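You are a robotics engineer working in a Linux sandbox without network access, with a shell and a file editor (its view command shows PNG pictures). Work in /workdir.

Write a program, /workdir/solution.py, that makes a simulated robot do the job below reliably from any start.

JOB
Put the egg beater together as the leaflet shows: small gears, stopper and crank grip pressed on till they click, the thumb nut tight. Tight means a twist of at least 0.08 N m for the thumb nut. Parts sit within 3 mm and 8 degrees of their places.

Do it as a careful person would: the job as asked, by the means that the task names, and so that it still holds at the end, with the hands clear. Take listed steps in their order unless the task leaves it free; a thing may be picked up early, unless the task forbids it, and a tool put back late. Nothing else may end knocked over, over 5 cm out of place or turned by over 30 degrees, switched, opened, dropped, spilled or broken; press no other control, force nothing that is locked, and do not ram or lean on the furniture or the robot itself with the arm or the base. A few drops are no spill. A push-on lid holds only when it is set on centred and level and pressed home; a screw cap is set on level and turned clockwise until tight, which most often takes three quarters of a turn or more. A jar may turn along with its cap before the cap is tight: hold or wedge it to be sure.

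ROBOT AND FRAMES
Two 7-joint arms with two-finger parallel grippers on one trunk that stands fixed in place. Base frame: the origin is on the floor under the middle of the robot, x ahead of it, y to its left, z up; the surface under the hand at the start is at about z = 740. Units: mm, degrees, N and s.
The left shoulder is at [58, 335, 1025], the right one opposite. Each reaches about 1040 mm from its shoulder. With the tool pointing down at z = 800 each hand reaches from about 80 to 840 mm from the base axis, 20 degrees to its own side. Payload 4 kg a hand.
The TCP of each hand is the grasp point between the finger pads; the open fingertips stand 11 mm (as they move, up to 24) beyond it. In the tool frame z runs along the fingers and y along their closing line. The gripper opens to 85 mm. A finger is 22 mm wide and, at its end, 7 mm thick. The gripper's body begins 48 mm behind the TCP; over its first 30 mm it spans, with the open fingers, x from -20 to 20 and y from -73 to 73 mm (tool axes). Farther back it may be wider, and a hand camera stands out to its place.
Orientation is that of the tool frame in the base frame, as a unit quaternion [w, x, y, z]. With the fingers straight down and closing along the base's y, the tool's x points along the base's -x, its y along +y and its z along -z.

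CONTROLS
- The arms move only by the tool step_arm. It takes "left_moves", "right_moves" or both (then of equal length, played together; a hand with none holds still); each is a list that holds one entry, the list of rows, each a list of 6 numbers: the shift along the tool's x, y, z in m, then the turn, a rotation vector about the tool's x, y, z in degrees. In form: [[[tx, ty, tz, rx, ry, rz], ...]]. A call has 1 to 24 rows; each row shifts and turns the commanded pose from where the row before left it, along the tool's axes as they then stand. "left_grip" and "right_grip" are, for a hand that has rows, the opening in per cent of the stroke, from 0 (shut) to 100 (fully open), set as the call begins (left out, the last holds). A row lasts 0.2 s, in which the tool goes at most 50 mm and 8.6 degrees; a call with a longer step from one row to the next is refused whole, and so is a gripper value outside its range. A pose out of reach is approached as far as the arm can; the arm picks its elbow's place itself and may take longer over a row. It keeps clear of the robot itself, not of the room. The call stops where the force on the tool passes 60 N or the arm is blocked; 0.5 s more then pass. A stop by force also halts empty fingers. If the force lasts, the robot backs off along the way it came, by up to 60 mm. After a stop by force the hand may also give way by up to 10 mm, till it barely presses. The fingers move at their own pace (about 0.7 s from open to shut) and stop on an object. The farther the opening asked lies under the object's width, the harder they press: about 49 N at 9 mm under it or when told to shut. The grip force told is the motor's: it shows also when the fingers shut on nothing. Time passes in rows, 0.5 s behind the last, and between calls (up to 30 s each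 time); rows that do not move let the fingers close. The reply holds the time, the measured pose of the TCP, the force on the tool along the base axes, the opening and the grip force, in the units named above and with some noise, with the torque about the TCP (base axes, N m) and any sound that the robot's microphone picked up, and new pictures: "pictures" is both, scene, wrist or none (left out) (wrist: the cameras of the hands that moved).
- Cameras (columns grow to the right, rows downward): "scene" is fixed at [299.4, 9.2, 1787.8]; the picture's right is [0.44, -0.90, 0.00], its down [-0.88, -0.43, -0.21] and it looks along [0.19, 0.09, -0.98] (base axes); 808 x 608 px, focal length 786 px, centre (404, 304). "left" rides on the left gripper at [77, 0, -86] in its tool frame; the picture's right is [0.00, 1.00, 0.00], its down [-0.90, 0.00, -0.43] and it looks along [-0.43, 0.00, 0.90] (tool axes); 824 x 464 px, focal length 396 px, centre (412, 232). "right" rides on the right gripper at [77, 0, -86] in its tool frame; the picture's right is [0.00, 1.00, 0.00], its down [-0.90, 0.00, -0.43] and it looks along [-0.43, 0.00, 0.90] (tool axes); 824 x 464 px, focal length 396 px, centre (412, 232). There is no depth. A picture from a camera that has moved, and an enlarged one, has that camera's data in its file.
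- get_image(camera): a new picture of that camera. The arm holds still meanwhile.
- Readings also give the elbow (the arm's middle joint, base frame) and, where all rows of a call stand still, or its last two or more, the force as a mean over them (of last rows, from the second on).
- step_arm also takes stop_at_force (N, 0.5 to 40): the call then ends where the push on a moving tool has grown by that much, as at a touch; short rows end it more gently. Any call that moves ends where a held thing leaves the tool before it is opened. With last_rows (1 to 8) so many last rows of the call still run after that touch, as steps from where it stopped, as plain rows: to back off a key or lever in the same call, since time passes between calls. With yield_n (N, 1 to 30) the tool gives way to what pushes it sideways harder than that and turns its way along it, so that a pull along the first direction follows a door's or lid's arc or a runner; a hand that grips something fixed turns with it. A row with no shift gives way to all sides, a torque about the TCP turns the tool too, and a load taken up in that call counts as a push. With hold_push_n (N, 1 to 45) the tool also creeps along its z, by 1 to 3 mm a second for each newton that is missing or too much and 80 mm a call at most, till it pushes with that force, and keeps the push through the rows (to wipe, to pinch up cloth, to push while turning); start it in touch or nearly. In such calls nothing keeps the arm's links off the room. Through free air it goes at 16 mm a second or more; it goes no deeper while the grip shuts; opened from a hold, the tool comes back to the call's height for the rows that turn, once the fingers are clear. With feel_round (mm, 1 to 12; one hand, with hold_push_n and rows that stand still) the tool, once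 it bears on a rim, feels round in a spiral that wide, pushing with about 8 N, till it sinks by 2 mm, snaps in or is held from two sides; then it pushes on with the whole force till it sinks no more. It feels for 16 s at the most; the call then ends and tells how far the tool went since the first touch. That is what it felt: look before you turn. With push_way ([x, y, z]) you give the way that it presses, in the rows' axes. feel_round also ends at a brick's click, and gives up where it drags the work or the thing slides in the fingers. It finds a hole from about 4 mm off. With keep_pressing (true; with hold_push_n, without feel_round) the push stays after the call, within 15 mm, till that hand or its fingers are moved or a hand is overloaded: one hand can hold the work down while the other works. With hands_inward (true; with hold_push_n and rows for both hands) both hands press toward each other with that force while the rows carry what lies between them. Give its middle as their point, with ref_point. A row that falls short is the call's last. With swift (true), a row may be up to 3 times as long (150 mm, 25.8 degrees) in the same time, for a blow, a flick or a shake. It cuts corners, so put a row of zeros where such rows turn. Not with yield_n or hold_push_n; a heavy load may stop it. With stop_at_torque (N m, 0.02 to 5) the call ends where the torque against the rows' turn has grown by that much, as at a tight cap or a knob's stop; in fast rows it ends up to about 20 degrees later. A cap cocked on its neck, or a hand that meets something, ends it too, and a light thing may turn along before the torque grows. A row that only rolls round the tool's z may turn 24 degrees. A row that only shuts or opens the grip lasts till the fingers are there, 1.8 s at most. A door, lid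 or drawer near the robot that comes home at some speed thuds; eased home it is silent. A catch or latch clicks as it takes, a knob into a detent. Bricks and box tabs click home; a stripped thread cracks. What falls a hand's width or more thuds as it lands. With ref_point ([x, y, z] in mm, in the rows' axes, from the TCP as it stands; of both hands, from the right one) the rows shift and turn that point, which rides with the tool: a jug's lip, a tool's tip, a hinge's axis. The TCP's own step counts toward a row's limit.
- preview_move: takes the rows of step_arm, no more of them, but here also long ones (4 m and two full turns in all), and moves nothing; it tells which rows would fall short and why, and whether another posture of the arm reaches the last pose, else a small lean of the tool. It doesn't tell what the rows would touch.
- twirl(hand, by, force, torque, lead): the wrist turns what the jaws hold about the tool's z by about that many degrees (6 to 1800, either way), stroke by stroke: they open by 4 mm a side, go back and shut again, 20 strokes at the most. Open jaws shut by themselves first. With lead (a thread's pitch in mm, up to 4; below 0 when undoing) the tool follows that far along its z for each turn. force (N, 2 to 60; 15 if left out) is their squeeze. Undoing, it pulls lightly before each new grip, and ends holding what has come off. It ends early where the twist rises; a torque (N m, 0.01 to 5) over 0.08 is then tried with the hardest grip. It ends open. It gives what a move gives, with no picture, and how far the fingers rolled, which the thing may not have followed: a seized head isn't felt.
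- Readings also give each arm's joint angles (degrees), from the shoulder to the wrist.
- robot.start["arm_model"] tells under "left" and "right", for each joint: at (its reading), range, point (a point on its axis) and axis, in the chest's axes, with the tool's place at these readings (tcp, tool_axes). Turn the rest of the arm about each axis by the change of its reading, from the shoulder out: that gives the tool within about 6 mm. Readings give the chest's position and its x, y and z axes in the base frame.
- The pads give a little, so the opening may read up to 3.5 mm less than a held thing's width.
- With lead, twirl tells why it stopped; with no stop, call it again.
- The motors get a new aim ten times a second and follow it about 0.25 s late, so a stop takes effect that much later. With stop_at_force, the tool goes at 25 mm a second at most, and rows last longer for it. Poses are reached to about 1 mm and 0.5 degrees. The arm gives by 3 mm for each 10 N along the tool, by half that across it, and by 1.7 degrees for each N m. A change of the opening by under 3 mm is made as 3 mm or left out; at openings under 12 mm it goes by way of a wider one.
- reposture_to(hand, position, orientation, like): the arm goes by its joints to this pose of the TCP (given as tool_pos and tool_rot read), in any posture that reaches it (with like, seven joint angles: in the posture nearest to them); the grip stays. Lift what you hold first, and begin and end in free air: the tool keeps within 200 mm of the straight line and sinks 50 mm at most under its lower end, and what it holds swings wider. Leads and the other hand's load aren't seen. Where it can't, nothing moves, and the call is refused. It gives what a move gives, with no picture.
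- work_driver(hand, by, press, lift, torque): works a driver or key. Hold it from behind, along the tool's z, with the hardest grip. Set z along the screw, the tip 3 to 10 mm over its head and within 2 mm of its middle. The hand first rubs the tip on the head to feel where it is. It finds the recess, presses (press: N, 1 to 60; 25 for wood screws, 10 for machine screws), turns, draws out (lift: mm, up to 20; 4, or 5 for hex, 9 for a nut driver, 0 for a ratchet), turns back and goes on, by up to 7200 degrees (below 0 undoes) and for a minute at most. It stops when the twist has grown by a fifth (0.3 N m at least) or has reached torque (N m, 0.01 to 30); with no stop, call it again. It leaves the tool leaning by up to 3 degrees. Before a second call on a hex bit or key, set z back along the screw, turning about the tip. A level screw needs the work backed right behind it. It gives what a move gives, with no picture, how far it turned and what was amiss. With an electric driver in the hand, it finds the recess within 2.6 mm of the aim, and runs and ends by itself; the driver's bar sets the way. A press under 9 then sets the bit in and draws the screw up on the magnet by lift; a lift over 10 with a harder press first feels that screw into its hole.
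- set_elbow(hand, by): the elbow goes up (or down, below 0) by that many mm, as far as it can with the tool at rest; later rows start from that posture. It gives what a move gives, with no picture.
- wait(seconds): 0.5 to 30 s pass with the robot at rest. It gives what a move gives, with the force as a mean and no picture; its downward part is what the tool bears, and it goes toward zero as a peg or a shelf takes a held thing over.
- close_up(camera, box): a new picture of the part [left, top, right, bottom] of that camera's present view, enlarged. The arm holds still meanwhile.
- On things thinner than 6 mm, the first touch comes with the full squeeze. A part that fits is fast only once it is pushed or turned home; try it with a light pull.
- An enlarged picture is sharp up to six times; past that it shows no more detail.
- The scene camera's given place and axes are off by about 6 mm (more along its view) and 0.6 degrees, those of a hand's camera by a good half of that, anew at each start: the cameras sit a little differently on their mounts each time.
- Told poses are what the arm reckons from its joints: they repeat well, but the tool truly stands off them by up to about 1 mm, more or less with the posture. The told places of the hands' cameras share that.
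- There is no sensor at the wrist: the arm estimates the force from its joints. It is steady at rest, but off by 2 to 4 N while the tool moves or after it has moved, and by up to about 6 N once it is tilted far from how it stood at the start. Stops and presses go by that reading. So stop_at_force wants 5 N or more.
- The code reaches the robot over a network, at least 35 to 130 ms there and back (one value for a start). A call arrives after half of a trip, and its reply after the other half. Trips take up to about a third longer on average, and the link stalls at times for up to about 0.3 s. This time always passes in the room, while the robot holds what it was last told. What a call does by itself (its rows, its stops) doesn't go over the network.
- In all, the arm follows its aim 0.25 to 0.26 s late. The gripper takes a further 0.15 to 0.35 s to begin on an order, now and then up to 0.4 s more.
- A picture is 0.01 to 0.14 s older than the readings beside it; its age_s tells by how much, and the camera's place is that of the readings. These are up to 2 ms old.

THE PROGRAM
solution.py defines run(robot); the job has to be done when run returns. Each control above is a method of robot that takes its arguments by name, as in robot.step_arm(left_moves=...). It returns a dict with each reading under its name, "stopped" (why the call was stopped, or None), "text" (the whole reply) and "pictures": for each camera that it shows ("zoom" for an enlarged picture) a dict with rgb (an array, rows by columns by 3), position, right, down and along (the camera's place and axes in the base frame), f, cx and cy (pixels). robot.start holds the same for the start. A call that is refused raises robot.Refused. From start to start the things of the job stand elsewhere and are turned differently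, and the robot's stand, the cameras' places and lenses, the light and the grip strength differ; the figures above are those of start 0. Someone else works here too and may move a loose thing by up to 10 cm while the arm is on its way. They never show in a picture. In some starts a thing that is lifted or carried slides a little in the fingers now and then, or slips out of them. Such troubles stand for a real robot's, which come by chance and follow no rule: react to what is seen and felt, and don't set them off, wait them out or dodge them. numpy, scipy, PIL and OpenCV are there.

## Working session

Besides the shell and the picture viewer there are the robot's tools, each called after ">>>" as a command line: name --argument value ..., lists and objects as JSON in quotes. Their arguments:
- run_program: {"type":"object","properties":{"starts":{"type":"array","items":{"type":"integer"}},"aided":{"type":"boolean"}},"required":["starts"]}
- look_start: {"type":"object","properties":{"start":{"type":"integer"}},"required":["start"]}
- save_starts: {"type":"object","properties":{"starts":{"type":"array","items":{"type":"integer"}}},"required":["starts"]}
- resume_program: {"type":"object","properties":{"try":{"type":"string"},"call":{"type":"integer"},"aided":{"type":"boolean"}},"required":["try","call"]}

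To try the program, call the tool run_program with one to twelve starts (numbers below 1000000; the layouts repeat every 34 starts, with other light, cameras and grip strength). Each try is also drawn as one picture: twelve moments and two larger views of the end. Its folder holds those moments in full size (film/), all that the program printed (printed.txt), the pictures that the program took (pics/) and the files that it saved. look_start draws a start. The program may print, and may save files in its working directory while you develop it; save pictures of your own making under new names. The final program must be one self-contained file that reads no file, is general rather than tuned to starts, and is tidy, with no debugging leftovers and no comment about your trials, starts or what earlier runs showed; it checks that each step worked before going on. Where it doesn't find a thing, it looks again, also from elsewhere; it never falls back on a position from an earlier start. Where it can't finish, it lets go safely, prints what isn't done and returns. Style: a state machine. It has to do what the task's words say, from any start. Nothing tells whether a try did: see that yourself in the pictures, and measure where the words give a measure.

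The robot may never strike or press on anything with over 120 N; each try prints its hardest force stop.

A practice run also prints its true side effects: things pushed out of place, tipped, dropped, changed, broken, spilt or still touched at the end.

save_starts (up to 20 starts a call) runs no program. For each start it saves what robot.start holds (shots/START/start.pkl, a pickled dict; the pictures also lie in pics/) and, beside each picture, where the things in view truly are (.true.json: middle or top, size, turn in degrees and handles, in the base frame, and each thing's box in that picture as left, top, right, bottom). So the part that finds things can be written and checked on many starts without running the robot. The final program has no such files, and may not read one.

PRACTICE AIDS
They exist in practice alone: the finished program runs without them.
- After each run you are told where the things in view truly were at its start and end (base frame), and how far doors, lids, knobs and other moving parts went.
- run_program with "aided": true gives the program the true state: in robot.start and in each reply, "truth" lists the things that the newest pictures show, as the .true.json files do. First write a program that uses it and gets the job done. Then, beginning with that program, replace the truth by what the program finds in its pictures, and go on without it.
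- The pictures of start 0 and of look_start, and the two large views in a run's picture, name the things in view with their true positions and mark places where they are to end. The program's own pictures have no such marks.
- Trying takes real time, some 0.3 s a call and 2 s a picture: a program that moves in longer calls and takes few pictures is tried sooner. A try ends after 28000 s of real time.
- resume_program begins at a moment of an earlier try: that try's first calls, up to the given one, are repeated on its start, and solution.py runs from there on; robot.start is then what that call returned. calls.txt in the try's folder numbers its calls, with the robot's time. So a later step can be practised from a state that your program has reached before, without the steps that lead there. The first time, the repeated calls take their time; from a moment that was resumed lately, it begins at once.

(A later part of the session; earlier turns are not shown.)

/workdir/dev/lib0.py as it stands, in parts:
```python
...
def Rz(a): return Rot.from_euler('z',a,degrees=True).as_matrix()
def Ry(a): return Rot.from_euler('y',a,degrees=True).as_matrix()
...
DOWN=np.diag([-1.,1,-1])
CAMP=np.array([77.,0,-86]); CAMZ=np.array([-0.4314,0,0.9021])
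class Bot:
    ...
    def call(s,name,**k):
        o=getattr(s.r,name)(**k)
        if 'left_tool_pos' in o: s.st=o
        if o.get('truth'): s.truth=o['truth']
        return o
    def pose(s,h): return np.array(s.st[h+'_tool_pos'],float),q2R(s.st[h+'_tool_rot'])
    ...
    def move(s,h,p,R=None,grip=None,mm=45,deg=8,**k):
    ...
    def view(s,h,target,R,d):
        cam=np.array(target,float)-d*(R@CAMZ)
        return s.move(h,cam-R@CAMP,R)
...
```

>>> run_program --starts '[4,5,10,16,30,31]' --aided true

```text
start 4: the program ran to its end; ended at 10 s after 4 calls; force stops 0; side effects: none; picture: runs/005_start4/film.png
truly, at the start (base frame, mm): beater tub middle [609.0, -35.0, 788.0], turned -57.0 degrees; gear deck middle [594.0, 334.0, 774.0], turned -86.0 degrees; whisk head middle [475.0, -305.0, 767.0], turned -77.0 degrees; whisk head middle [856.0, -353.0, 776.0], turned 128.0 degrees; crank wheel middle [420.0, 296.0, 764.0], turned 11.0 degrees; steel collar middle [732.0, 45.0, 751.0], turned -95.0 degrees; small gear middle [436.0, -27.0, 754.0], turned 75.0 degrees; small gear middle [454.0, -89.0, 754.0], turned 102.0 degrees; thumb nut middle [478.0, 79.0, 756.0], turned -16.0 degrees; crank grip middle [433.0, -159.0, 758.0], turned 115.0 degrees; filler stopper middle [752.0, -43.0, 752.0], turned 89.0 degrees; whisk stand middle [663.0, -253.0, 782.0], turned -91.0 degrees; egg beater board middle [568.0, -16.0, 744.0], turned -91.0 degrees; red napkin middle [606.0, -522.0, 756.0], its own corners [[567.0, -550.0, 741.0], [511.0, -484.0, 741.0], [587.0, -426.0, 750.0], [716.0, -612.0, 741.0]], 27% lying open
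truly, at the end (base frame, mm): beater tub middle [609.0, -35.0, 788.0], turned -57.0 degrees; gear deck middle [594.0, 334.0, 774.0], turned -86.0 degrees; whisk head middle [475.0, -305.0, 767.0], turned -77.0 degrees; whisk head middle [857.0, -354.0, 776.0], turned 128.0 degrees; crank wheel middle [420.0, 296.0, 764.0], turned 11.0 degrees; steel collar middle [732.0, 45.0, 751.0], turned -95.0 degrees; small gear middle [436.0, -27.0, 754.0], turned 75.0 degrees; small gear middle [454.0, -89.0, 754.0], turned 102.0 degrees; thumb nut middle [478.0, 79.0, 756.0], turned -16.0 degrees; crank grip middle [433.0, -159.0, 758.0], turned 115.0 degrees; filler stopper middle [752.0, -43.0, 752.0], turned 89.0 degrees; egg bread half middle [430.0, -715.0, 748.0], turned -86.0 degrees; red napkin middle [606.0, -522.0, 756.0], its own corners [[567.0, -550.0, 741.0], [511.0, -484.0, 741.0], [587.0, -426.0, 750.0], [716.0, -612.0, 741.0]], 27% lying open
93.0, 327.9, 1423.9]
right_tool_pos: [484.7, -246.2, 1010.0]
right_tool_rot: [0.001, -0.002, 1.0, -0.001]
right_contact_force: [-0.1, 0.0, 0.0]
right_mean force: [-0.02, -0.02, -0.01]
right_moment: [-0.01, -0.02, 0.0]
right_finger_gap: 85.1
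right_grasp_force: 0.2
right_joint angles: [-29.9, 33.9, -68.0, 89.0, 32.0, 78.7, 139.2]
right_elbow: [254.0, -453.0, 1377.1]
chest position: [-0.2, 0.1, 1024.8]
chest axes: [[1.0, 0.0, 0.0], [0.0, 1.0, 0.0], [0.0, 0.0, 1.0]] dict_keys(['stopped', 'text', 'time', 'left_tool_pos', 'left_tool_rot', 'left_contact_force', 'left_mean force', 'left_moment', 'left_finger_gap', 'left_grasp_force', 'left_joint angles', 'left_elbow', 'right_tool_pos', 'right_tool_rot', 'right_contact_force', 'right_mean force', 'right_moment', 'right_finger_gap', 'right_grasp_force', 'right_joint angles', 'right_elbow', 'chest position', 'chest axes', 'truth', 'pictures'])
time: 7.6
left_tool_pos: [351.1, 479.1, 1100.4]
left_tool_rot: [0.0, 0.0, 1.0, 0.0]
left_contact_force: [0.0, -1.4, 0.2]
left_moment: [0.21, 0.02, -0.03]
left_finger_gap: 85.1
left_grasp_force: 0.1
left_joint angles: [-92.9, 26.5, -97.1, 93.0, 26.3, 90.5, 175.2]
left_elbow: [38.0, 511.0, 1404.0]
right_tool_pos: [484.7, -246.2, 1010.0]
right_tool_rot: [0.001, -0.002, 1.0, -0.001]
right_contact_force: [0.0, 0.0, -0.2]
right_moment: [0.08, 0.1, 0.01]
right_finger_gap: 85.1
right_grasp_force: 0.0
right_joint angles: [-29.9, 33.9, -68.0, 89.0, 32.0, 78.7, 139.2]
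right_elbow: [254.0, -453.0, 1377.1]
left joints allow a turn about the tool's z of: [30.0, -360.0]
chest position: [-0.2, 0.1, 1024.8]
chest axes: [[1.0, 0.0, 0.0], [0.0, 1.0, 0.0], [0.0, 0.0, 1.0]]
time: 10.4
left_tool_pos: [350.9, 479.0, 1100.4]
left_tool_rot: [0.001, -0.001, 1.0, 0.0]
left_contact_force: [-1.0, -1.1, 0.8]
left_moment: [0.22, -0.18, -0.05]
left_finger_gap: 85.1
left_grasp_force: 0.1
left_joint angles: [-93.0, 26.5, -97.2, 93.0, 26.3, 90.5, 175.2]
left_elbow: [38.0, 511.0, 1404.0]
right_tool_pos: [349.9, -480.5, 1099.5]
right_tool_rot: [0.0, -0.001, 1.0, -0.002]
right_contact_force: [0.9, 0.0, -0.7]
right_moment: [0.09, 0.27, -0.21]
right_finger_gap: 85.1
right_grasp_force: 0.1
right_joint angles: [-89.4, 34.7, -104.9, 93.3, 33.7, 95.7, 165.4]
right_elbow: [49.1, -564.9, 1374.0]
right joints allow a turn about the tool's z of: [360.0, -30.0]
chest position: [-0.2, 0.1, 1024.8]
chest axes: [[1.0, 0.0, 0.0], [0.0, 1.0, 0.0], [0.0, 0.0, 1.0]]
dict_keys(['stopped', 'text', 'taken', 'truth', 'pictures']) taken

start 5: the program ran to its end; ended at 11 s after 4 calls; force stops 0; side effects: none; picture: runs/005_start5/film.png
truly, at the start (base frame, mm): beater tub middle [454.0, 125.0, 788.0], turned -178.0 degrees; gear deck middle [589.0, 399.0, 774.0], turned -121.0 degrees; whisk head middle [610.0, -249.0, 786.0], turned -113.0 degrees; whisk head middle [508.0, -176.0, 767.0], turned -75.0 degrees; crank wheel middle [309.0, 202.0, 761.0], turned -98.0 degrees; steel collar middle [494.0, 263.0, 751.0], turned -122.0 degrees; small gear middle [573.0, -22.0, 754.0], turned 141.0 degrees; small gear middle [621.0, 141.0, 754.0], turned -106.0 degrees; thumb nut middle [450.0, -68.0, 756.0], turned -87.0 degrees; crank grip middle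 [635.0, -8.0, 758.0], turned 107.0 degrees; filler stopper middle [676.0, -70.0, 752.0], turned 89.0 degrees; whisk stand middle [590.0, -136.0, 782.0], turned -91.0 degrees; egg beater board middle [493.0, 100.0, 744.0], turned -91.0 degrees
truly, at the end (base frame, mm): beater tub middle [454.0, 125.0, 788.0], turned -178.0 degrees; gear deck middle [589.0, 399.0, 774.0], turned -121.0 degrees; whisk head middle [610.0, -249.0, 786.0], turned -113.0 degrees; whisk head middle [508.0, -176.0, 767.0], turned -75.0 degrees; crank wheel middle [309.0, 202.0, 761.0], turned -98.0 degrees; steel collar middle [494.0, 263.0, 751.0], turned -122.0 degrees; small gear middle [573.0, -22.0, 754.0], turned 141.0 degrees; small gear middle [621.0, 141.0, 754.0], turned -106.0 degrees; thumb nut middle [450.0, -68.0, 756.0], turned -87.0 degrees; crank grip middle [635.0, -8.0, 758.0], turned 107.0 degrees; filler stopper middle [676.0, -70.0, 752.0], turned 89.0 degrees; egg bread half middle [380.0, -665.0, 748.0], turned -86.0 degrees; red napkin middle [556.0, -472.0, 756.0], its own corners [[517.0, -500.0, 741.0], [461.0, -435.0, 741.0], [537.0, -376.0, 750.0], [666.0, -562.0, 741.0]], 27% lying open; egg bread half middle [468.0, -665.0, 748.0], turned -93.0 degrees; egg bread half middle [556.0, -665.0, 748.0], turned -88.0 degrees
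bow: [190.2, 336.2, 1425.2]
right_tool_pos: [440.1, -132.3, 1048.5]
right_tool_rot: [0.0, -0.001, 1.0, 0.0]
right_contact_force: [0.0, 0.0, -0.1]
right_mean force: [0.0, 0.0, 0.0]
right_moment: [0.01, -0.01, 0.0]
right_finger_gap: 85.2
right_grasp_force: 0.0
right_joint angles: [1.0, 21.0, -38.0, 84.9, 13.0, 78.5, 140.4]
right_elbow: [207.1, -333.8, 1419.1]
chest position: [0.0, -0.2, 1024.7]
chest axes: [[1.0, 0.0, 0.0], [0.0, 1.0, 0.0], [0.0, 0.0, 1.0]] dict_keys(['stopped', 'text', 'time', 'left_tool_pos', 'left_tool_rot', 'left_contact_force', 'left_mean force', 'left_moment', 'left_finger_gap', 'left_grasp_force', 'left_joint angles', 'left_elbow', 'right_tool_pos', 'right_tool_rot', 'right_contact_force', 'right_mean force', 'right_moment', 'right_finger_gap', 'right_grasp_force', 'right_joint angles', 'right_elbow', 'chest position', 'chest axes', 'truth', 'pictures'])
time: 6.6
left_tool_pos: [349.8, 480.5, 1100.4]
left_tool_rot: [0.003, -0.001, 1.0, -0.002]
left_contact_force: [0.6, -2.0, -0.6]
left_moment: [0.18, -0.03, 0.0]
left_finger_gap: 85.2
left_grasp_force: 0.2
left_joint angles: [-92.5, 29.4, -100.1, 93.1, 28.7, 91.9, 172.1]
left_elbow: [38.1, 530.1, 1394.1]
right_tool_pos: [440.2, -132.3, 1048.5]
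right_tool_rot: [0.0, -0.001, 1.0, 0.0]
right_contact_force: [-0.4, 0.0, -0.1]
right_moment: [0.07, -0.15, -0.07]
right_finger_gap: 85.2
right_grasp_force: 0.1
right_joint angles: [1.0, 21.0, -38.0, 84.9, 13.0, 78.6, 140.4]
right_elbow: [207.1, -333.8, 1419.1]
left joints allow a turn about the tool's z of: [30.0, -360.0]
chest position: [0.0, -0.3, 1024.7]
chest axes: [[1.0, 0.0, 0.0], [0.0, 1.0, 0.0001], [0.0, -0.0001, 1.0]]
time: 10.9
left_tool_pos: [350.0, 480.4, 1100.0]
left_tool_rot: [0.0, -0.001, 1.0, 0.0]
left_contact_force: [0.4, -0.9, 0.2]
left_moment: [0.05, -0.02, -0.09]
left_finger_gap: 85.2
left_grasp_force: 0.0
left_joint angles: [-92.2, 29.2, -99.7, 93.1, 28.8, 92.0, 172.1]
left_elbow: [39.9, 529.0, 1395.0]
right_tool_pos: [350.5, -478.6, 1099.9]
right_tool_rot: [0.0, -0.001, 1.0, 0.0]
right_contact_force: [0.2, 0.0, 1.0]
right_moment: [0.08, -0.06, -0.03]
right_finger_gap: 85.2
right_grasp_force: 0.1
right_joint angles: [-91.7, 29.7, -100.4, 93.1, 29.2, 92.4, 171.3]
right_elbow: [41.1, -532.9, 1393.2]
right joints allow a turn about the tool's z of: [360.0, -30.0]
chest position: [0.0, -0.2, 1024.7]
chest axes: [[1.0, 0.0, 0.0], [0.0, 1.0, 0.0], [0.0, 0.0, 1.0]]
dict_keys(['stopped', 'text', 'taken', 'truth', 'pictures']) taken

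start 10: the program ran to its end; ended at 10 s after 4 calls; force stops 0; side effects: none; picture: runs/005_start10/film.png
truly, at the start (base frame, mm): beater tub middle [425.0, -56.0, 788.0], turned -74.0 degrees; gear deck middle [562.0, 289.0, 774.0], turned -171.0 degrees; whisk head middle [516.0, -235.0, 785.0], turned -143.0 degrees; whisk head middle [564.0, 142.0, 767.0], turned -131.0 degrees; crank wheel middle [472.0, 124.0, 764.0], turned -9.0 degrees; steel collar middle [332.0, 259.0, 751.0], turned 46.0 degrees; small gear middle [625.0, 40.0, 754.0], turned -111.0 degrees; small gear middle [621.0, -192.0, 754.0], turned -13.0 degrees; thumb nut middle [400.0, 285.0, 756.0], turned 55.0 degrees; crank grip middle [275.0, 163.0, 754.0], turned -151.0 degrees; filler stopper middle [291.0, -16.0, 757.0], turned 58.0 degrees; whisk stand middle [554.0, -123.0, 782.0], turned -91.0 degrees; egg beater board middle [459.0, 113.0, 744.0], turned -91.0 degrees; egg beater leaflet middle [804.0, 167.0, 873.0], turned -82.0 degrees; red napkin middle [506.0, -422.0, 756.0], its own corners [[467.0, -450.0, 741.0], [411.0, -385.0, 741.0], [487.0, -326.0, 750.0], [616.0, -512.0, 741.0]], 27% lying open
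truly, at the end (base frame, mm): beater tub middle [425.0, -56.0, 788.0], turned -74.0 degrees; gear deck middle [562.0, 289.0, 774.0], turned -171.0 degrees; whisk head middle [516.0, -235.0, 785.0], turned -143.0 degrees; whisk head middle [564.0, 142.0, 767.0], turned -131.0 degrees; crank wheel middle [472.0, 124.0, 764.0], turned -9.0 degrees; steel collar middle [332.0, 259.0, 751.0], turned 46.0 degrees; small gear middle [625.0, 40.0, 754.0], turned -111.0 degrees; small gear middle [621.0, -192.0, 754.0], turned -13.0 degrees; thumb nut middle [400.0, 285.0, 756.0], turned 55.0 degrees; crank grip middle [275.0, 163.0, 754.0], turned -151.0 degrees; filler stopper middle [291.0, -16.0, 757.0], turned 58.0 degrees; egg bread half middle [330.0, -615.0, 748.0], turned -86.0 degrees; red napkin middle [506.0, -422.0, 756.0], its own corners [[467.0, -450.0, 741.0], [411.0, -385.0, 741.0], [487.0, -326.0, 750.0], [616.0, -512.0, 741.0]], 27% lying open; egg bread half middle [418.0, -615.0, 748.0], turned -93.0 degrees; egg bread half middle [506.0, -615.0, 748.0], turned -88.0 degrees; egg bread half middle [594.0, -615.0, 748.0], turned -92.0 degrees
[261.0, 390.1, 1390.0]
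right_tool_pos: [512.6, -181.0, 1027.5]
right_tool_rot: [0.0, 0.0, 1.0, 0.0]
right_contact_force: [0.5, 0.3, 0.2]
right_mean force: [0.47, 0.22, 0.26]
right_moment: [-0.02, 0.06, -0.01]
right_finger_gap: 85.3
right_grasp_force: 0.0
right_joint angles: [-9.6, 31.1, -47.2, 78.2, 22.6, 80.3, 142.9]
right_elbow: [269.0, -372.9, 1387.8]
chest position: [0.1, 0.1, 1024.8]
chest axes: [[1.0, 0.0, 0.0], [0.0, 1.0, 0.0], [0.0, 0.0, 1.0]] dict_keys(['stopped', 'text', 'time', 'left_tool_pos', 'left_tool_rot', 'left_contact_force', 'left_mean force', 'left_moment', 'left_finger_gap', 'left_grasp_force', 'left_joint angles', 'left_elbow', 'right_tool_pos', 'right_tool_rot', 'right_contact_force', 'right_mean force', 'right_moment', 'right_finger_gap', 'right_grasp_force', 'right_joint angles', 'right_elbow', 'chest position', 'chest axes', 'truth', 'pictures'])
time: 6.8
left_tool_pos: [351.1, 479.6, 1100.6]
left_tool_rot: [-0.001, 0.001, 1.0, 0.001]
left_contact_force: [-0.7, -1.5, -0.9]
left_moment: [0.21, -0.26, 0.16]
left_finger_gap: 85.3
left_grasp_force: 0.1
left_joint angles: [-92.7, 26.5, -96.8, 92.8, 26.3, 90.7, 175.3]
left_elbow: [39.1, 511.1, 1404.0]
right_tool_pos: [512.6, -181.1, 1027.5]
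right_tool_rot: [0.0, 0.0, 1.0, 0.0]
right_contact_force: [-0.3, -1.2, 1.4]
right_moment: [0.17, -0.02, -0.01]
right_finger_gap: 85.3
right_grasp_force: 0.0
right_joint angles: [-9.7, 31.0, -47.2, 78.2, 22.6, 80.3, 142.9]
right_elbow: [269.0, -372.9, 1387.8]
left joints allow a turn about the tool's z of: [30.0, -360.0]
chest position: [0.1, 0.1, 1024.8]
chest axes: [[1.0, 0.0, 0.0], [0.0, 1.0, 0.0], [0.0, 0.0, 1.0]]
time: 9.5
left_tool_pos: [351.2, 479.4, 1099.8]
left_tool_rot: [-0.002, 0.0, 1.0, 0.0]
left_contact_force: [-1.0, -0.2, 0.0]
left_moment: [0.05, -0.24, 0.13]
left_finger_gap: 85.3
left_grasp_force: 0.0
left_joint angles: [-92.6, 26.5, -96.8, 92.9, 26.3, 90.6, 175.3]
left_elbow: [39.1, 511.1, 1404.0]
right_tool_pos: [349.5, -479.4, 1100.9]
right_tool_rot: [0.003, -0.001, 1.0, 0.002]
right_contact_force: [-0.2, 0.1, 0.9]
right_moment: [0.1, -0.13, 0.08]
right_finger_gap: 85.3
right_grasp_force: 0.0
right_joint angles: [-93.7, 27.0, -98.2, 93.1, 26.5, 90.6, 175.0]
right_elbow: [34.9, -513.9, 1402.7]
right joints allow a turn about the tool's z of: [360.0, -30.0]
chest position: [0.1, 0.2, 1024.8]
chest axes: [[1.0, -0.0001, 0.0], [0.0001, 1.0, -0.0001], [0.0, 0.0001, 1.0]]
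dict_keys(['stopped', 'text', 'taken', 'truth', 'pictures']) taken

start 16: the program ran to its end; ended at 10 s after 4 calls; force stops 0; side effects: none; picture: runs/005_start16/film.png
truly, at the start (base frame, mm): beater tub middle [645.0, -129.0, 788.0], turned -89.0 degrees; gear deck middle [729.0, 165.0, 774.0], turned -91.0 degrees; whisk head middle [742.0, -194.0, 767.0], turned -127.0 degrees; whisk head middle [829.0, -327.0, 776.0], turned 72.0 degrees; crank wheel middle [468.0, 97.0, 764.0], turned 33.0 degrees; steel collar middle [605.0, 120.0, 751.0], turned -105.0 degrees; small gear middle [605.0, 21.0, 754.0], turned -163.0 degrees; small gear middle [635.0, -451.0, 754.0], turned -124.0 degrees; thumb nut middle [558.0, -400.0, 756.0], turned 52.0 degrees; crank grip middle [540.0, -63.0, 758.0], turned -33.0 degrees; filler stopper middle [522.0, -225.0, 757.0], turned -49.0 degrees; whisk stand middle [719.0, -363.0, 782.0], turned -89.0 degrees; egg beater board middle [615.0, -130.0, 744.0], turned -89.0 degrees
truly, at the end (base frame, mm): beater tub middle [645.0, -129.0, 788.0], turned -89.0 degrees; gear deck middle [729.0, 165.0, 774.0], turned -91.0 degrees; whisk head middle [742.0, -194.0, 767.0], turned -127.0 degrees; whisk head middle [829.0, -327.0, 776.0], turned 72.0 degrees; crank wheel middle [468.0, 97.0, 764.0], turned 33.0 degrees; steel collar middle [605.0, 120.0, 751.0], turned -105.0 degrees; small gear middle [605.0, 21.0, 754.0], turned -163.0 degrees; small gear middle [635.0, -451.0, 754.0], turned -124.0 degrees; thumb nut middle [558.0, -400.0, 756.0], turned 52.0 degrees; crank grip middle [540.0, -63.0, 758.0], turned -33.0 degrees; filler stopper middle [522.0, -225.0, 757.0], turned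 -49.0 degrees
]
left_elbow: [287.9, 258.0, 1371.0]
right_tool_pos: [464.1, -364.9, 1092.3]
right_tool_rot: [0.0, 0.0, 1.0, 0.0]
right_contact_force: [0.0, 0.1, 0.1]
right_mean force: [-0.01, 0.06, 0.07]
right_moment: [0.01, -0.01, -0.01]
right_finger_gap: 85.2
right_grasp_force: 0.2
right_joint angles: [40.4, 19.0, 64.5, 84.8, -17.2, 86.9, -156.2]
right_elbow: [174.9, -243.9, 1421.0]
chest position: [-0.0, 0.0, 1024.9]
chest axes: [[1.0, 0.0, 0.0], [0.0, 1.0, 0.0], [0.0, 0.0, 1.0]] dict_keys(['stopped', 'text', 'time', 'left_tool_pos', 'left_tool_rot', 'left_contact_force', 'left_mean force', 'left_moment', 'left_finger_gap', 'left_grasp_force', 'left_joint angles', 'left_elbow', 'right_tool_pos', 'right_tool_rot', 'right_contact_force', 'right_mean force', 'right_moment', 'right_finger_gap', 'right_grasp_force', 'right_joint angles', 'right_elbow', 'chest position', 'chest axes', 'truth', 'pictures'])
time: 7.3
left_tool_pos: [349.3, 480.1, 1100.0]
left_tool_rot: [0.002, 0.001, 1.0, -0.002]
left_contact_force: [-0.8, 0.2, -0.4]
left_moment: [-0.08, -0.17, -0.05]
left_finger_gap: 85.2
left_grasp_force: 0.0
left_joint angles: [-93.8, 26.8, -97.9, 93.2, 26.4, 90.4, 175.4]
left_elbow: [35.0, 513.2, 1403.0]
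right_tool_pos: [464.2, -365.1, 1092.2]
right_tool_rot: [0.0, 0.0, 1.0, 0.0]
right_contact_force: [-0.1, -0.2, 0.0]
right_moment: [0.05, -0.08, -0.08]
right_finger_gap: 85.2
right_grasp_force: 0.0
right_joint angles: [40.4, 19.1, 64.5, 84.8, -17.2, 87.0, -156.2]
right_elbow: [174.9, -243.9, 1421.0]
left joints allow a turn about the tool's z of: [30.0, -360.0]
chest position: [-0.0, -0.1, 1024.9]
chest axes: [[1.0, 0.0, 0.0], [0.0, 1.0, 0.0], [0.0, 0.0, 1.0]]
time: 9.5
left_tool_pos: [349.3, 480.1, 1100.1]
left_tool_rot: [0.0, 0.0, 1.0, 0.0]
left_contact_force: [0.1, -1.1, -2.2]
left_moment: [0.02, -0.04, -0.05]
left_finger_gap: 85.2
left_grasp_force: 0.0
left_joint angles: [-93.4, 26.6, -97.5, 93.1, 26.4, 90.5, 175.4]
left_elbow: [37.1, 511.8, 1404.0]
right_tool_pos: [351.2, -479.5, 1099.9]
right_tool_rot: [0.0, 0.0, 1.0, 0.0]
right_contact_force: [-0.2, -0.3, -1.7]
right_moment: [0.07, -0.1, -0.07]
right_finger_gap: 85.2
right_grasp_force: 0.0
right_joint angles: [39.8, 1.4, 70.1, 96.1, -1.3, 83.5, -149.6]
right_elbow: [79.0, -327.0, 1444.8]
right joints allow a turn about the tool's z of: [90.0, -320.0]
chest position: [-0.0, 0.0, 1024.9]
chest axes: [[1.0, 0.0, 0.0], [0.0, 1.0, 0.0], [0.0, 0.0, 1.0]]
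dict_keys(['stopped', 'text', 'taken', 'truth', 'pictures']) taken

start 30: the program ran to its end; ended at 10 s after 4 calls; force stops 0; side effects: none; picture: runs/005_start30/film.png
truly, at the start (base frame, mm): beater tub middle [478.0, 22.0, 788.0], turned 65.0 degrees; gear deck middle [666.0, 252.0, 774.0], turned 96.0 degrees; whisk head middle [412.0, -240.0, 767.0], turned -109.0 degrees; whisk head middle [616.0, -373.0, 786.0], turned -126.0 degrees; crank wheel middle [505.0, 286.0, 764.0], turned -30.0 degrees; steel collar middle [729.0, 97.0, 751.0], turned -61.0 degrees; small gear middle [695.0, -99.0, 754.0], turned 37.0 degrees; small gear middle [518.0, -298.0, 754.0], turned 24.0 degrees; thumb nut middle [449.0, -322.0, 756.0], turned -6.0 degrees; crank grip middle [702.0, 33.0, 758.0], turned 11.0 degrees; filler stopper middle [429.0, -162.0, 757.0], turned -122.0 degrees; egg beater board middle [557.0, -29.0, 744.0], turned -93.0 degrees; whisk stand middle [645.0, -269.0, 782.0], turned -93.0 degrees
truly, at the end (base frame, mm): beater tub middle [478.0, 22.0, 788.0], turned 65.0 degrees; gear deck middle [666.0, 252.0, 774.0], turned 96.0 degrees; whisk head middle [412.0, -240.0, 767.0], turned -109.0 degrees; whisk head middle [616.0, -373.0, 786.0], turned -126.0 degrees; crank wheel middle [505.0, 286.0, 764.0], turned -30.0 degrees; steel collar middle [729.0, 97.0, 751.0], turned -61.0 degrees; small gear middle [695.0, -99.0, 754.0], turned 37.0 degrees; small gear middle [518.0, -298.0, 754.0], turned 24.0 degrees; thumb nut middle [449.0, -322.0, 756.0], turned -6.0 degrees; crank grip middle [702.0, 33.0, 758.0], turned 11.0 degrees; filler stopper middle [429.0, -162.0, 757.0], turned -122.0 degrees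; red napkin middle [606.0, -572.0, 756.0], its own corners [[567.0, -600.0, 741.0], [511.0, -534.0, 741.0], [587.0, -476.0, 750.0], [716.0, -662.0, 741.0]], 27% lying open
141.5]
left_elbow: [211.0, 289.0, 1415.0]
right_tool_pos: [460.4, -288.8, 1106.3]
right_tool_rot: [0.001, 0.0, 1.0, 0.001]
right_contact_force: [0.1, -0.2, 0.7]
right_mean force: [0.09, -0.14, 0.69]
right_moment: [0.04, 0.02, 0.0]
right_finger_gap: 85.1
right_grasp_force: 0.1
right_joint angles: [-40.7, 27.8, -76.0, 80.0, 26.9, 92.3, 147.7]
right_elbow: [198.0, -462.1, 1400.1]
chest position: [0.1, 0.2, 1024.6]
chest axes: [[1.0, 0.0, 0.0], [0.0, 1.0, 0.0], [0.0, 0.0, 1.0]] dict_keys(['stopped', 'text', 'time', 'left_tool_pos', 'left_tool_rot', 'left_contact_force', 'left_mean force', 'left_moment', 'left_finger_gap', 'left_grasp_force', 'left_joint angles', 'left_elbow', 'right_tool_pos', 'right_tool_rot', 'right_contact_force', 'right_mean force', 'right_moment', 'right_finger_gap', 'right_grasp_force', 'right_joint angles', 'right_elbow', 'chest position', 'chest axes', 'truth', 'pictures'])
time: 7.9
left_tool_pos: [349.8, 478.5, 1100.1]
left_tool_rot: [0.0, 0.0, 1.0, 0.0]
left_contact_force: [-1.0, 0.1, 1.8]
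left_moment: [0.05, -0.11, 0.01]
left_finger_gap: 85.1
left_grasp_force: 0.0
left_joint angles: [-93.3, 26.4, -97.3, 93.1, 26.2, 90.4, 175.3]
left_elbow: [37.1, 510.0, 1405.0]
right_tool_pos: [460.4, -288.9, 1106.2]
right_tool_rot: [0.001, 0.0, 1.0, 0.001]
right_contact_force: [-1.0, 0.3, 1.4]
right_moment: [-0.12, -0.21, -0.05]
right_finger_gap: 85.1
right_grasp_force: 0.2
right_joint angles: [-40.7, 27.8, -76.0, 80.1, 26.9, 92.3, 147.7]
right_elbow: [198.0, -462.1, 1400.1]
left joints allow a turn about the tool's z of: [30.0, -360.0]
chest position: [0.1, 0.2, 1024.6]
chest axes: [[1.0, 0.0, 0.0], [0.0, 1.0, 0.0], [0.0, 0.0, 1.0]]
time: 10.2
left_tool_pos: [350.9, 478.9, 1099.9]
left_tool_rot: [0.0, 0.0, 1.0, 0.0]
left_contact_force: [-1.6, 0.0, 0.3]
left_moment: [0.09, -0.16, 0.06]
left_finger_gap: 85.1
left_grasp_force: 0.0
left_joint angles: [-93.0, 26.4, -97.1, 93.0, 26.2, 90.4, 175.2]
left_elbow: [38.0, 510.2, 1405.1]
right_tool_pos: [350.4, -478.8, 1100.9]
right_tool_rot: [0.001, 0.0, 1.0, 0.0]
right_contact_force: [-1.4, 0.2, 1.5]
right_moment: [0.19, -0.22, -0.02]
right_finger_gap: 85.1
right_grasp_force: 0.1
right_joint angles: [-88.4, 36.2, -106.4, 93.0, 34.8, 97.0, 163.3]
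right_elbow: [53.0, -574.1, 1368.0]
right joints allow a turn about the tool's z of: [360.0, -30.0]
chest position: [0.1, 0.2, 1024.6]
chest axes: [[1.0, 0.0, 0.0], [0.0, 1.0, 0.0], [0.0, 0.0, 1.0]]
dict_keys(['stopped', 'text', 'taken', 'truth', 'pictures']) taken

start 31: the program ran to its end; ended at 11 s after 4 calls; force stops 0; side effects: none; picture: runs/005_start31/film.png
truly, at the start (base frame, mm): beater tub middle [429.0, 54.0, 788.0], turned -91.0 degrees; gear deck middle [508.0, 281.0, 774.0], turned 99.0 degrees; whisk head middle [526.0, -78.0, 786.0], turned -3.0 degrees; whisk head middle [560.0, -200.0, 765.0], turned -139.0 degrees; crank wheel middle [332.0, 218.0, 764.0], turned 166.0 degrees; steel collar middle [245.0, 51.0, 751.0], turned 161.0 degrees; small gear middle [520.0, 18.0, 754.0], turned -152.0 degrees; small gear middle [261.0, -7.0, 754.0], turned 64.0 degrees; thumb nut middle [366.0, -220.0, 756.0], turned 65.0 degrees; crank grip middle [598.0, -28.0, 750.0], turned -38.0 degrees; filler stopper middle [315.0, -39.0, 757.0], turned 179.0 degrees; whisk stand middle [495.0, -182.0, 782.0], turned -91.0 degrees; egg beater board middle [399.0, 55.0, 744.0], turned -91.0 degrees; red napkin middle [456.0, -472.0, 756.0], its own corners [[417.0, -500.0, 741.0], [361.0, -435.0, 741.0], [437.0, -376.0, 750.0], [566.0, -562.0, 741.0]], 27% lying open; egg beater leaflet middle [744.0, 101.0, 873.0], turned -97.0 degrees
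truly, at the end (base frame, mm): beater tub middle [429.0, 54.0, 788.0], turned -91.0 degrees; gear deck middle [508.0, 281.0, 774.0], turned 99.0 degrees; whisk head middle [526.0, -78.0, 786.0], turned -3.0 degrees; whisk head middle [560.0, -200.0, 765.0], turned -139.0 degrees; crank wheel middle [332.0, 218.0, 764.0], turned 166.0 degrees; steel collar middle [245.0, 51.0, 751.0], turned 161.0 degrees; small gear middle [520.0, 18.0, 754.0], turned -152.0 degrees; small gear middle [261.0, -7.0, 754.0], turned 64.0 degrees; thumb nut middle [366.0, -220.0, 756.0], turned 65.0 degrees; crank grip middle [598.0, -28.0, 750.0], turned -38.0 degrees; filler stopper middle [315.0, -39.0, 757.0], turned 179.0 degrees; red napkin middle [456.0, -472.0, 756.0], its own corners [[417.0, -500.0, 741.0], [361.0, -435.0, 741.0], [437.0, -376.0, 750.0], [566.0, -562.0, 741.0]], 27% lying open; egg bread half middle [368.0, -665.0, 748.0], turned -93.0 degrees; egg bread half middle [280.0, -665.0, 748.0], turned -86.0 degrees; egg bread half middle [456.0, -665.0, 748.0], turned -88.0 degrees; egg carrier middle [475.0, 675.0, 770.0], turned -90.0 degrees
ow: [164.9, 322.2, 1431.9]
right_tool_pos: [495.8, -222.6, 1062.2]
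right_tool_rot: [0.001, 0.0, 1.0, 0.0]
right_contact_force: [0.0, 0.1, 0.2]
right_mean force: [-0.06, -0.01, 0.19]
right_moment: [-0.03, 0.0, -0.02]
right_finger_gap: 85.1
right_grasp_force: 0.1
right_joint angles: [-20.9, 28.9, -57.4, 78.7, 24.2, 85.1, 144.8]
right_elbow: [243.0, -409.2, 1396.1]
chest position: [-0.0, -0.1, 1024.9]
chest axes: [[1.0, 0.0, 0.0], [0.0, 1.0, 0.0], [0.0, 0.0, 1.0]] dict_keys(['stopped', 'text', 'time', 'left_tool_pos', 'left_tool_rot', 'left_contact_force', 'left_mean force', 'left_moment', 'left_finger_gap', 'left_grasp_force', 'left_joint angles', 'left_elbow', 'right_tool_pos', 'right_tool_rot', 'right_contact_force', 'right_mean force', 'right_moment', 'right_finger_gap', 'right_grasp_force', 'right_joint angles', 'right_elbow', 'chest position', 'chest axes', 'truth', 'pictures'])
time: 8.5
left_tool_pos: [350.5, 479.1, 1100.1]
left_tool_rot: [0.0, 0.0, 1.0, 0.0]
left_contact_force: [-0.8, -1.4, 0.1]
left_moment: [0.17, -0.02, 0.03]
left_finger_gap: 85.1
left_grasp_force: 0.1
left_joint angles: [-91.4, 30.3, -100.8, 93.1, 29.8, 92.8, 170.5]
left_elbow: [41.9, 537.2, 1390.8]
right_tool_pos: [495.8, -222.6, 1062.2]
right_tool_rot: [0.001, 0.0, 1.0, 0.0]
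right_contact_force: [0.6, 1.0, -0.3]
right_moment: [-0.18, 0.03, 0.06]
right_finger_gap: 85.1
right_grasp_force: 0.1
right_joint angles: [-20.9, 28.9, -57.4, 78.8, 24.2, 85.1, 144.8]
right_elbow: [243.0, -409.2, 1396.1]
left joints allow a turn about the tool's z of: [30.0, -360.0]
chest position: [-0.0, -0.1, 1024.9]
chest axes: [[1.0, 0.0, 0.0], [0.0, 1.0, 0.0], [0.0, 0.0, 1.0]]
time: 10.7
left_tool_pos: [350.6, 478.9, 1100.1]
left_tool_rot: [0.0, 0.0, 1.0, 0.0]
left_contact_force: [-0.3, -0.6, 0.2]
left_moment: [0.08, 0.11, -0.02]
left_finger_gap: 85.1
left_grasp_force: 0.1
left_joint angles: [-91.4, 30.3, -100.8, 93.1, 29.7, 92.8, 170.5]
left_elbow: [41.9, 537.2, 1390.8]
right_tool_pos: [349.3, -480.6, 1100.0]
right_tool_rot: [0.002, 0.0, 1.0, 0.001]
right_contact_force: [-0.2, 1.1, -0.9]
right_moment: [-0.21, 0.07, -0.01]
right_finger_gap: 85.1
right_grasp_force: 0.0
right_joint angles: [-93.4, 27.5, -98.4, 93.2, 27.1, 90.8, 174.4]
right_elbow: [36.2, -518.0, 1401.2]
right joints allow a turn about the tool's z of: [360.0, -30.0]
chest position: [-0.0, -0.1, 1024.9]
chest axes: [[1.0, -0.0001, 0.0], [0.0001, 1.0, 0.0], [0.0, 0.0, 1.0]]
dict_keys(['stopped', 'text', 'taken', 'truth', 'pictures']) taken
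```

```bash
cd /workdir; ls runs/005_start4 runs/005_start4/pics; python3 -c "
from PIL import Image
import glob
W=Image.new('RGB',(808*2,608*3))
for i,s in enumerate([4,5,10,16,30,31]):
    W.paste(Image.open(sorted(glob.glob(f'runs/005_start{s}/pics/*scene.png'))[-1]),((i%2)*808,(i//2)*608))
W.save(f'v/m0.png')
"
```

```text
runs/005_start4:
calls.txt
film
film.png
pics
printed.txt
solution.py
truth.json

runs/005_start4/pics:
000_left.json
000_left.png
000_right.json
000_right.png
000_scene.json
000_scene.png
005_scene.json
005_scene.png
```

View /workdir/v/m0.png

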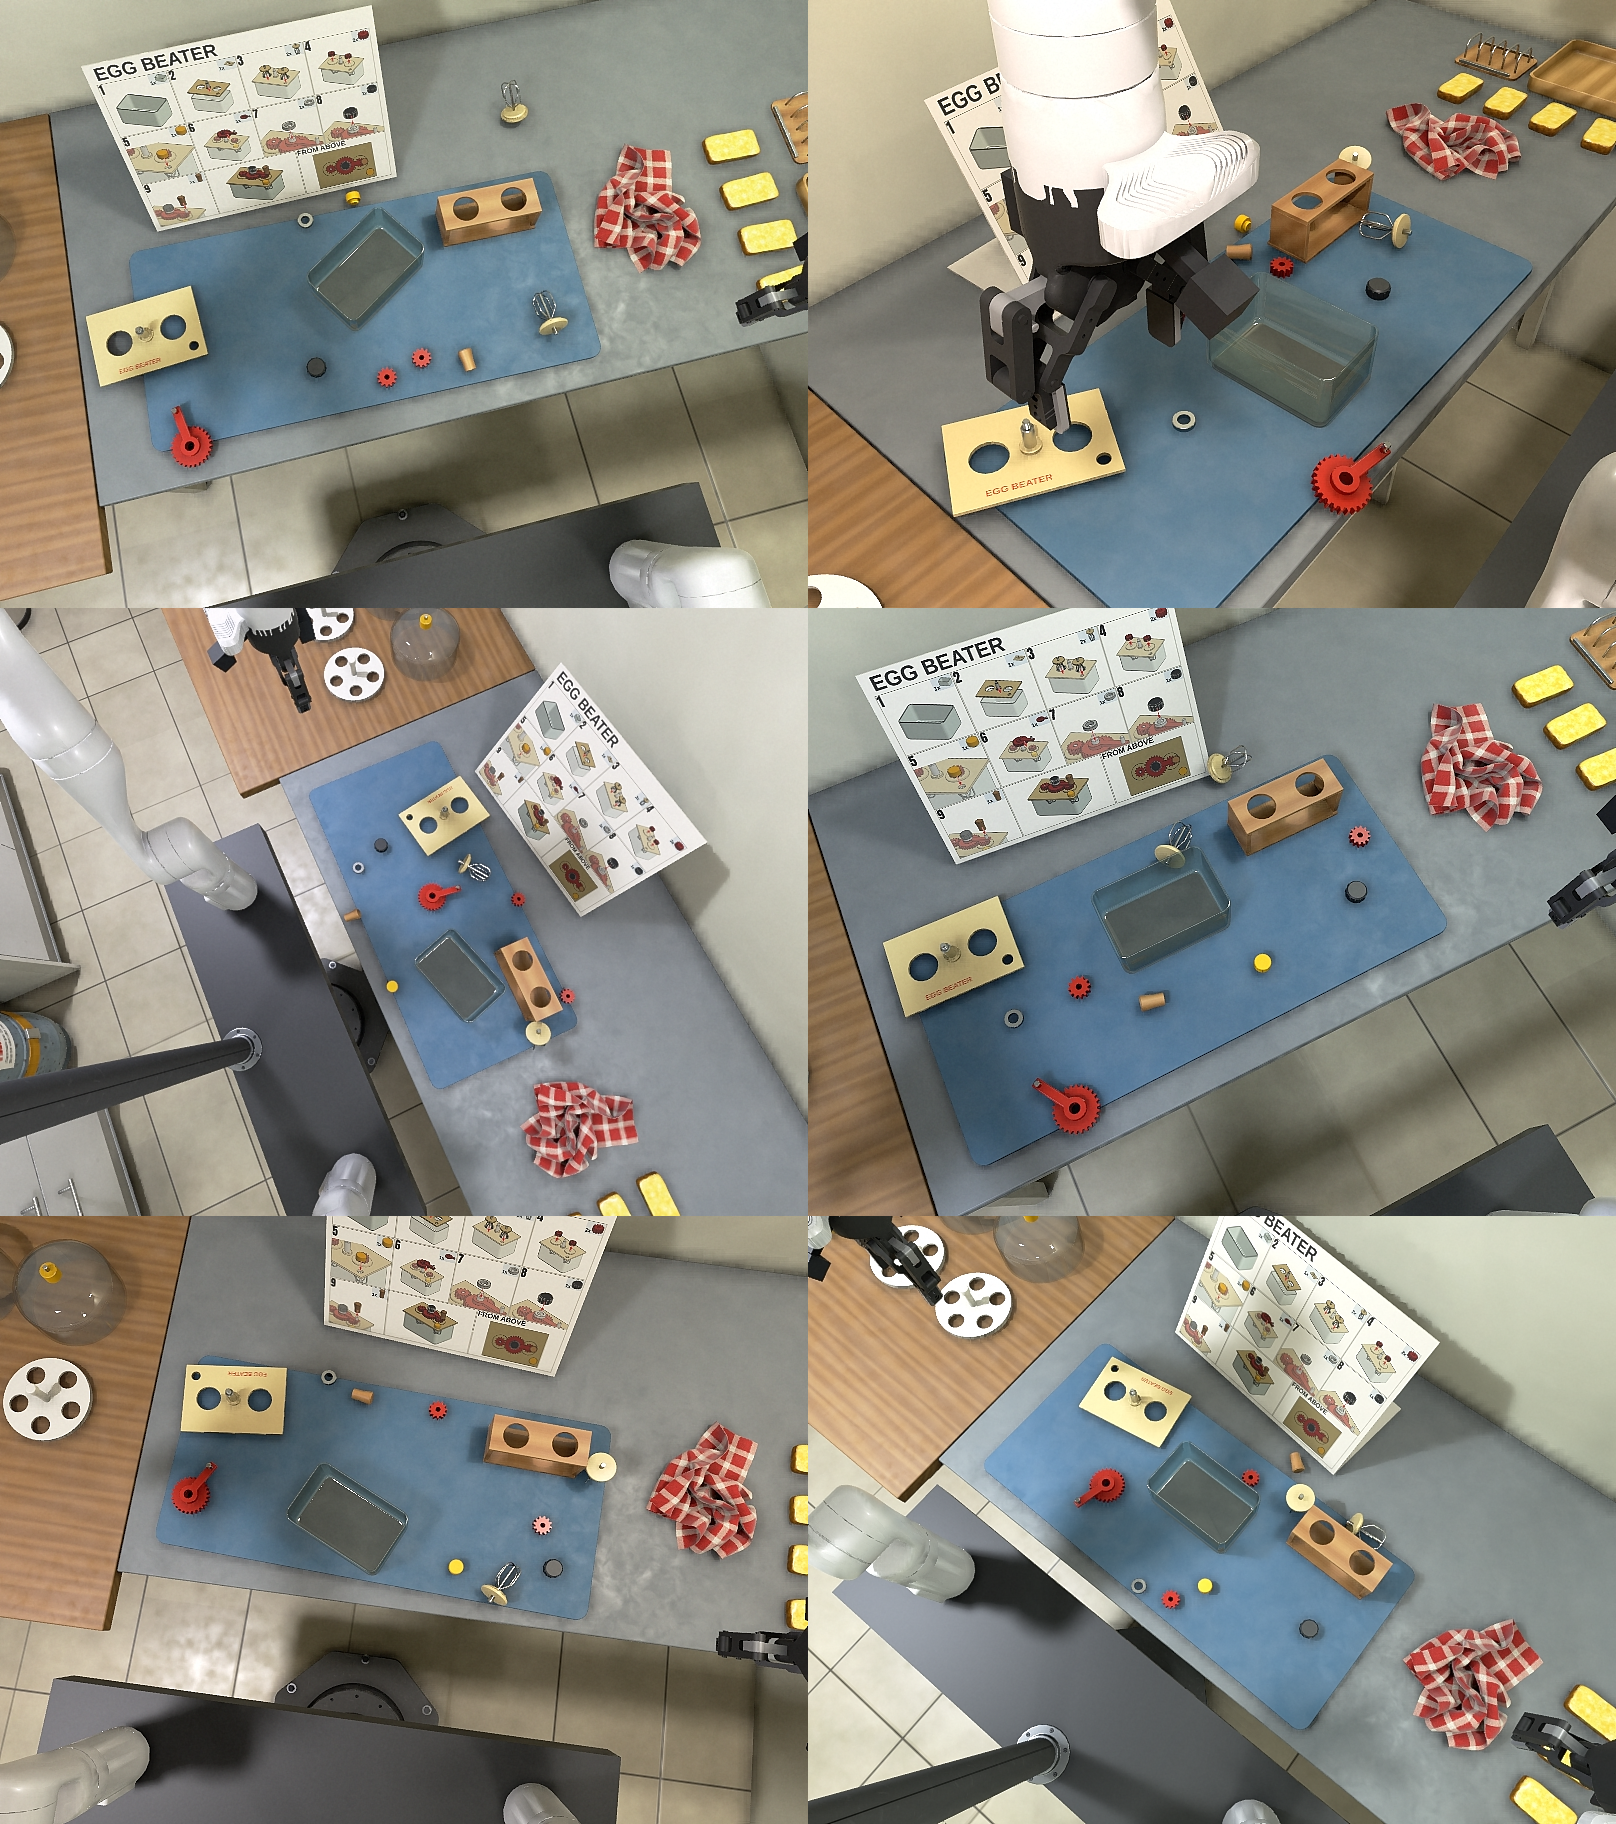

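```bash
cd /workdir; cat >> dev/lib0.py <<'E'
def proj(pic,P):
    d=np.asarray(P,float)-pic['position']
    z=d@pic['along']; return np.stack([pic['cx']+pic['f']*(d@pic['right'])/z,pic['cy']+pic['f']*(d@pic['down'])/z],-1)
def campic(b,h):
    p,R=b.pose(h); return dict(position=p+R@CAMP,right=R[:,1],along=R@CAMZ,down=np.cross(R@CAMZ,R[:,1]),f=395.7,cx=412,cy=232)
LOG=open('log.txt','w')
def log(*a): print(*a,file=LOG,flush=True)
SAVED={}
def zoom(b,h,P,rad,name):
    c=campic(b,h); u=proj(c,P); r=rad*c['f']/((np.array(P)-c['position'])@c['along'])
    box=[max(0,u[0]-r*1.776),max(0,u[1]-r),min(824,u[0]+r*1.776),min(464,u[1]+r)]
    o=b.call('close_up',camera=h,box=[int(round(v)) for v in box])
    pic=o['pictures']['zoom']; pic['tool']=b.pose(h); pic['box']=box; pic['truth']=o.get('truth'); SAVED[name]=pic
    pickle.dump(SAVED,open('saved.pkl','wb'))
    return pic
E
cat > dev/e2.py <<'E'
def run(robot):
    b=Bot(robot)
    P=dict(grip=([575,-69,758],25),stop=([541,-128,757],20),gear=([352,-228,754],20),nut=([665,-16,756],22),wh=([465,-179,767],48),wheel=([392,311,764],52),col=([473,167,751],20),deck=([601,375,774],60),tub=([606,165,788],100),stand=([609,-187,782],70))
    b.move('left',[400,400,1050],DOWN)
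    for h,names in (('right',['grip','stop','gear','nut','wh','stand']),('left',['wheel','col','deck','tub'])):
        for n in names:
            p,r=P[n]
            for k,(tilt,d) in enumerate(((-25.5,220),(40,230))):
                R=Ry(-tilt)@DOWN
                if n in('tub','stand'): d+=60
                if n=='gear' and k: R=Rz(60)@R
                if n=='wh' and k: R=Rz(-24)@R
                if n=='grip' and k: R=Rz(0)@R
                o=b.view(h,p,R,d); log(n,k,o['text'])
                zoom(b,h,p,r,f'{n}{k}')
            p0,_=b.pose(h); b.move(h,[p0[0],p0[1],1000],DOWN)
        b.move(h,[400,-400 if h=='right' else 400,1050],DOWN)
E
cat dev/lib0.py dev/e2.py > solution.py
```

```text
(no output)
```

>>> run_program --starts '[8]' --aided true

```text
start 8: the program ran to its end; ended at 90 s after 53 calls; force stops 0; side effects: none; picture: runs/006_start8/film.png
truly, at the start (base frame, mm): beater tub middle [606.0, 165.0, 788.0], turned 164.0 degrees; gear deck middle [601.0, 375.0, 774.0], turned 8.0 degrees; whisk head middle [428.0, -55.0, 767.0], turned 43.0 degrees; whisk head middle [465.0, -179.0, 767.0], turned 66.0 degrees; crank wheel middle [392.0, 311.0, 764.0], turned -18.0 degrees; steel collar middle [473.0, 167.0, 751.0], turned -115.0 degrees; small gear middle [352.0, -228.0, 754.0], turned -36.0 degrees; small gear middle [624.0, 35.0, 754.0], turned -126.0 degrees; thumb nut middle [665.0, -16.0, 756.0], turned -85.0 degrees; crank grip middle [575.0, -69.0, 758.0], turned 175.0 degrees; filler stopper middle [541.0, -128.0, 757.0], turned 81.0 degrees; egg beater board middle [509.0, 48.0, 744.0], turned -90.0 degrees; whisk stand middle [609.0, -187.0, 782.0], turned -90.0 degrees
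truly, at the end (base frame, mm): beater tub middle [606.0, 165.0, 788.0], turned 164.0 degrees; gear deck middle [601.0, 375.0, 774.0], turned 8.0 degrees; whisk head middle [428.0, -55.0, 767.0], turned 43.0 degrees; whisk head middle [465.0, -179.0, 767.0], turned 66.0 degrees; crank wheel middle [392.0, 311.0, 764.0], turned -18.0 degrees; steel collar middle [473.0, 167.0, 751.0], turned -115.0 degrees; small gear middle [352.0, -228.0, 754.0], turned -36.0 degrees; small gear middle [624.0, 35.0, 754.0], turned -126.0 degrees; thumb nut middle [665.0, -16.0, 756.0], turned -85.0 degrees; crank grip middle [575.0, -69.0, 758.0], turned 175.0 degrees; filler stopper middle [541.0, -128.0, 757.0], turned 81.0 degrees; red napkin middle [556.0, -522.0, 756.0], its own corners [[517.0, -550.0, 741.0], [461.0, -485.0, 741.0], [537.0, -426.0, 750.0], [666.0, -612.0, 741.0]], 27% lying open; whisk stand middle [609.0, -187.0, 782.0], turned -90.0 degrees; egg carrier middle [575.0, 625.0, 770.0], turned -90.0 degrees; egg bread half middle [380.0, -715.0, 748.0], turned -86.0 degrees; egg bread half middle [468.0, -715.0, 748.0], turned -93.0 degrees
```

```bash
cd /workdir; cat > mont.py <<'E'
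import sys,pickle,numpy as np
from PIL import Image,ImageDraw
def mont(ims,out,cols=2,scale=1.0,labels=None):
    ims=[Image.fromarray(i) if isinstance(i,np.ndarray) else i for i in ims]
    w=int(max(i.width for i in ims)*scale);h=int(max(i.height for i in ims)*scale)
    W=Image.new('RGB',(w*cols,h*((len(ims)+cols-1)//cols)))
    for k,i in enumerate(ims):
        if scale!=1: i=i.resize((int(i.width*scale),int(i.height*scale)),Image.LANCZOS)
        i=i.convert('RGB')
        if labels: ImageDraw.Draw(i).text((4,4),str(labels[k]),fill=(255,255,0))
        W.paste(i,((k%cols)*w,(k//cols)*h))
    W.save(out)
if __name__=='__main__':
    S=pickle.load(open(sys.argv[1],'rb'))
    names=sys.argv[3:] or list(S)
    mont([S[n]['rgb'] for n in names],sys.argv[2],labels=names)
E
ls runs; python3 mont.py runs/006_start8/saved.pkl v/m0.png grip0 grip1 stop0 stop1 gear0 gear1 nut0 nut1;  python3 mont.py runs/006_start8/saved.pkl v/m1.png wh0 wh1 wheel0 wheel1 col0 col1 deck0 deck1;  python3 mont.py runs/006_start8/saved.pkl v/m2.png tub0 tub1 stand0 stand1
```

```text
003_start0
004_start4
005_start10
005_start16
005_start30
005_start31
005_start4
005_start5
006_start8
```

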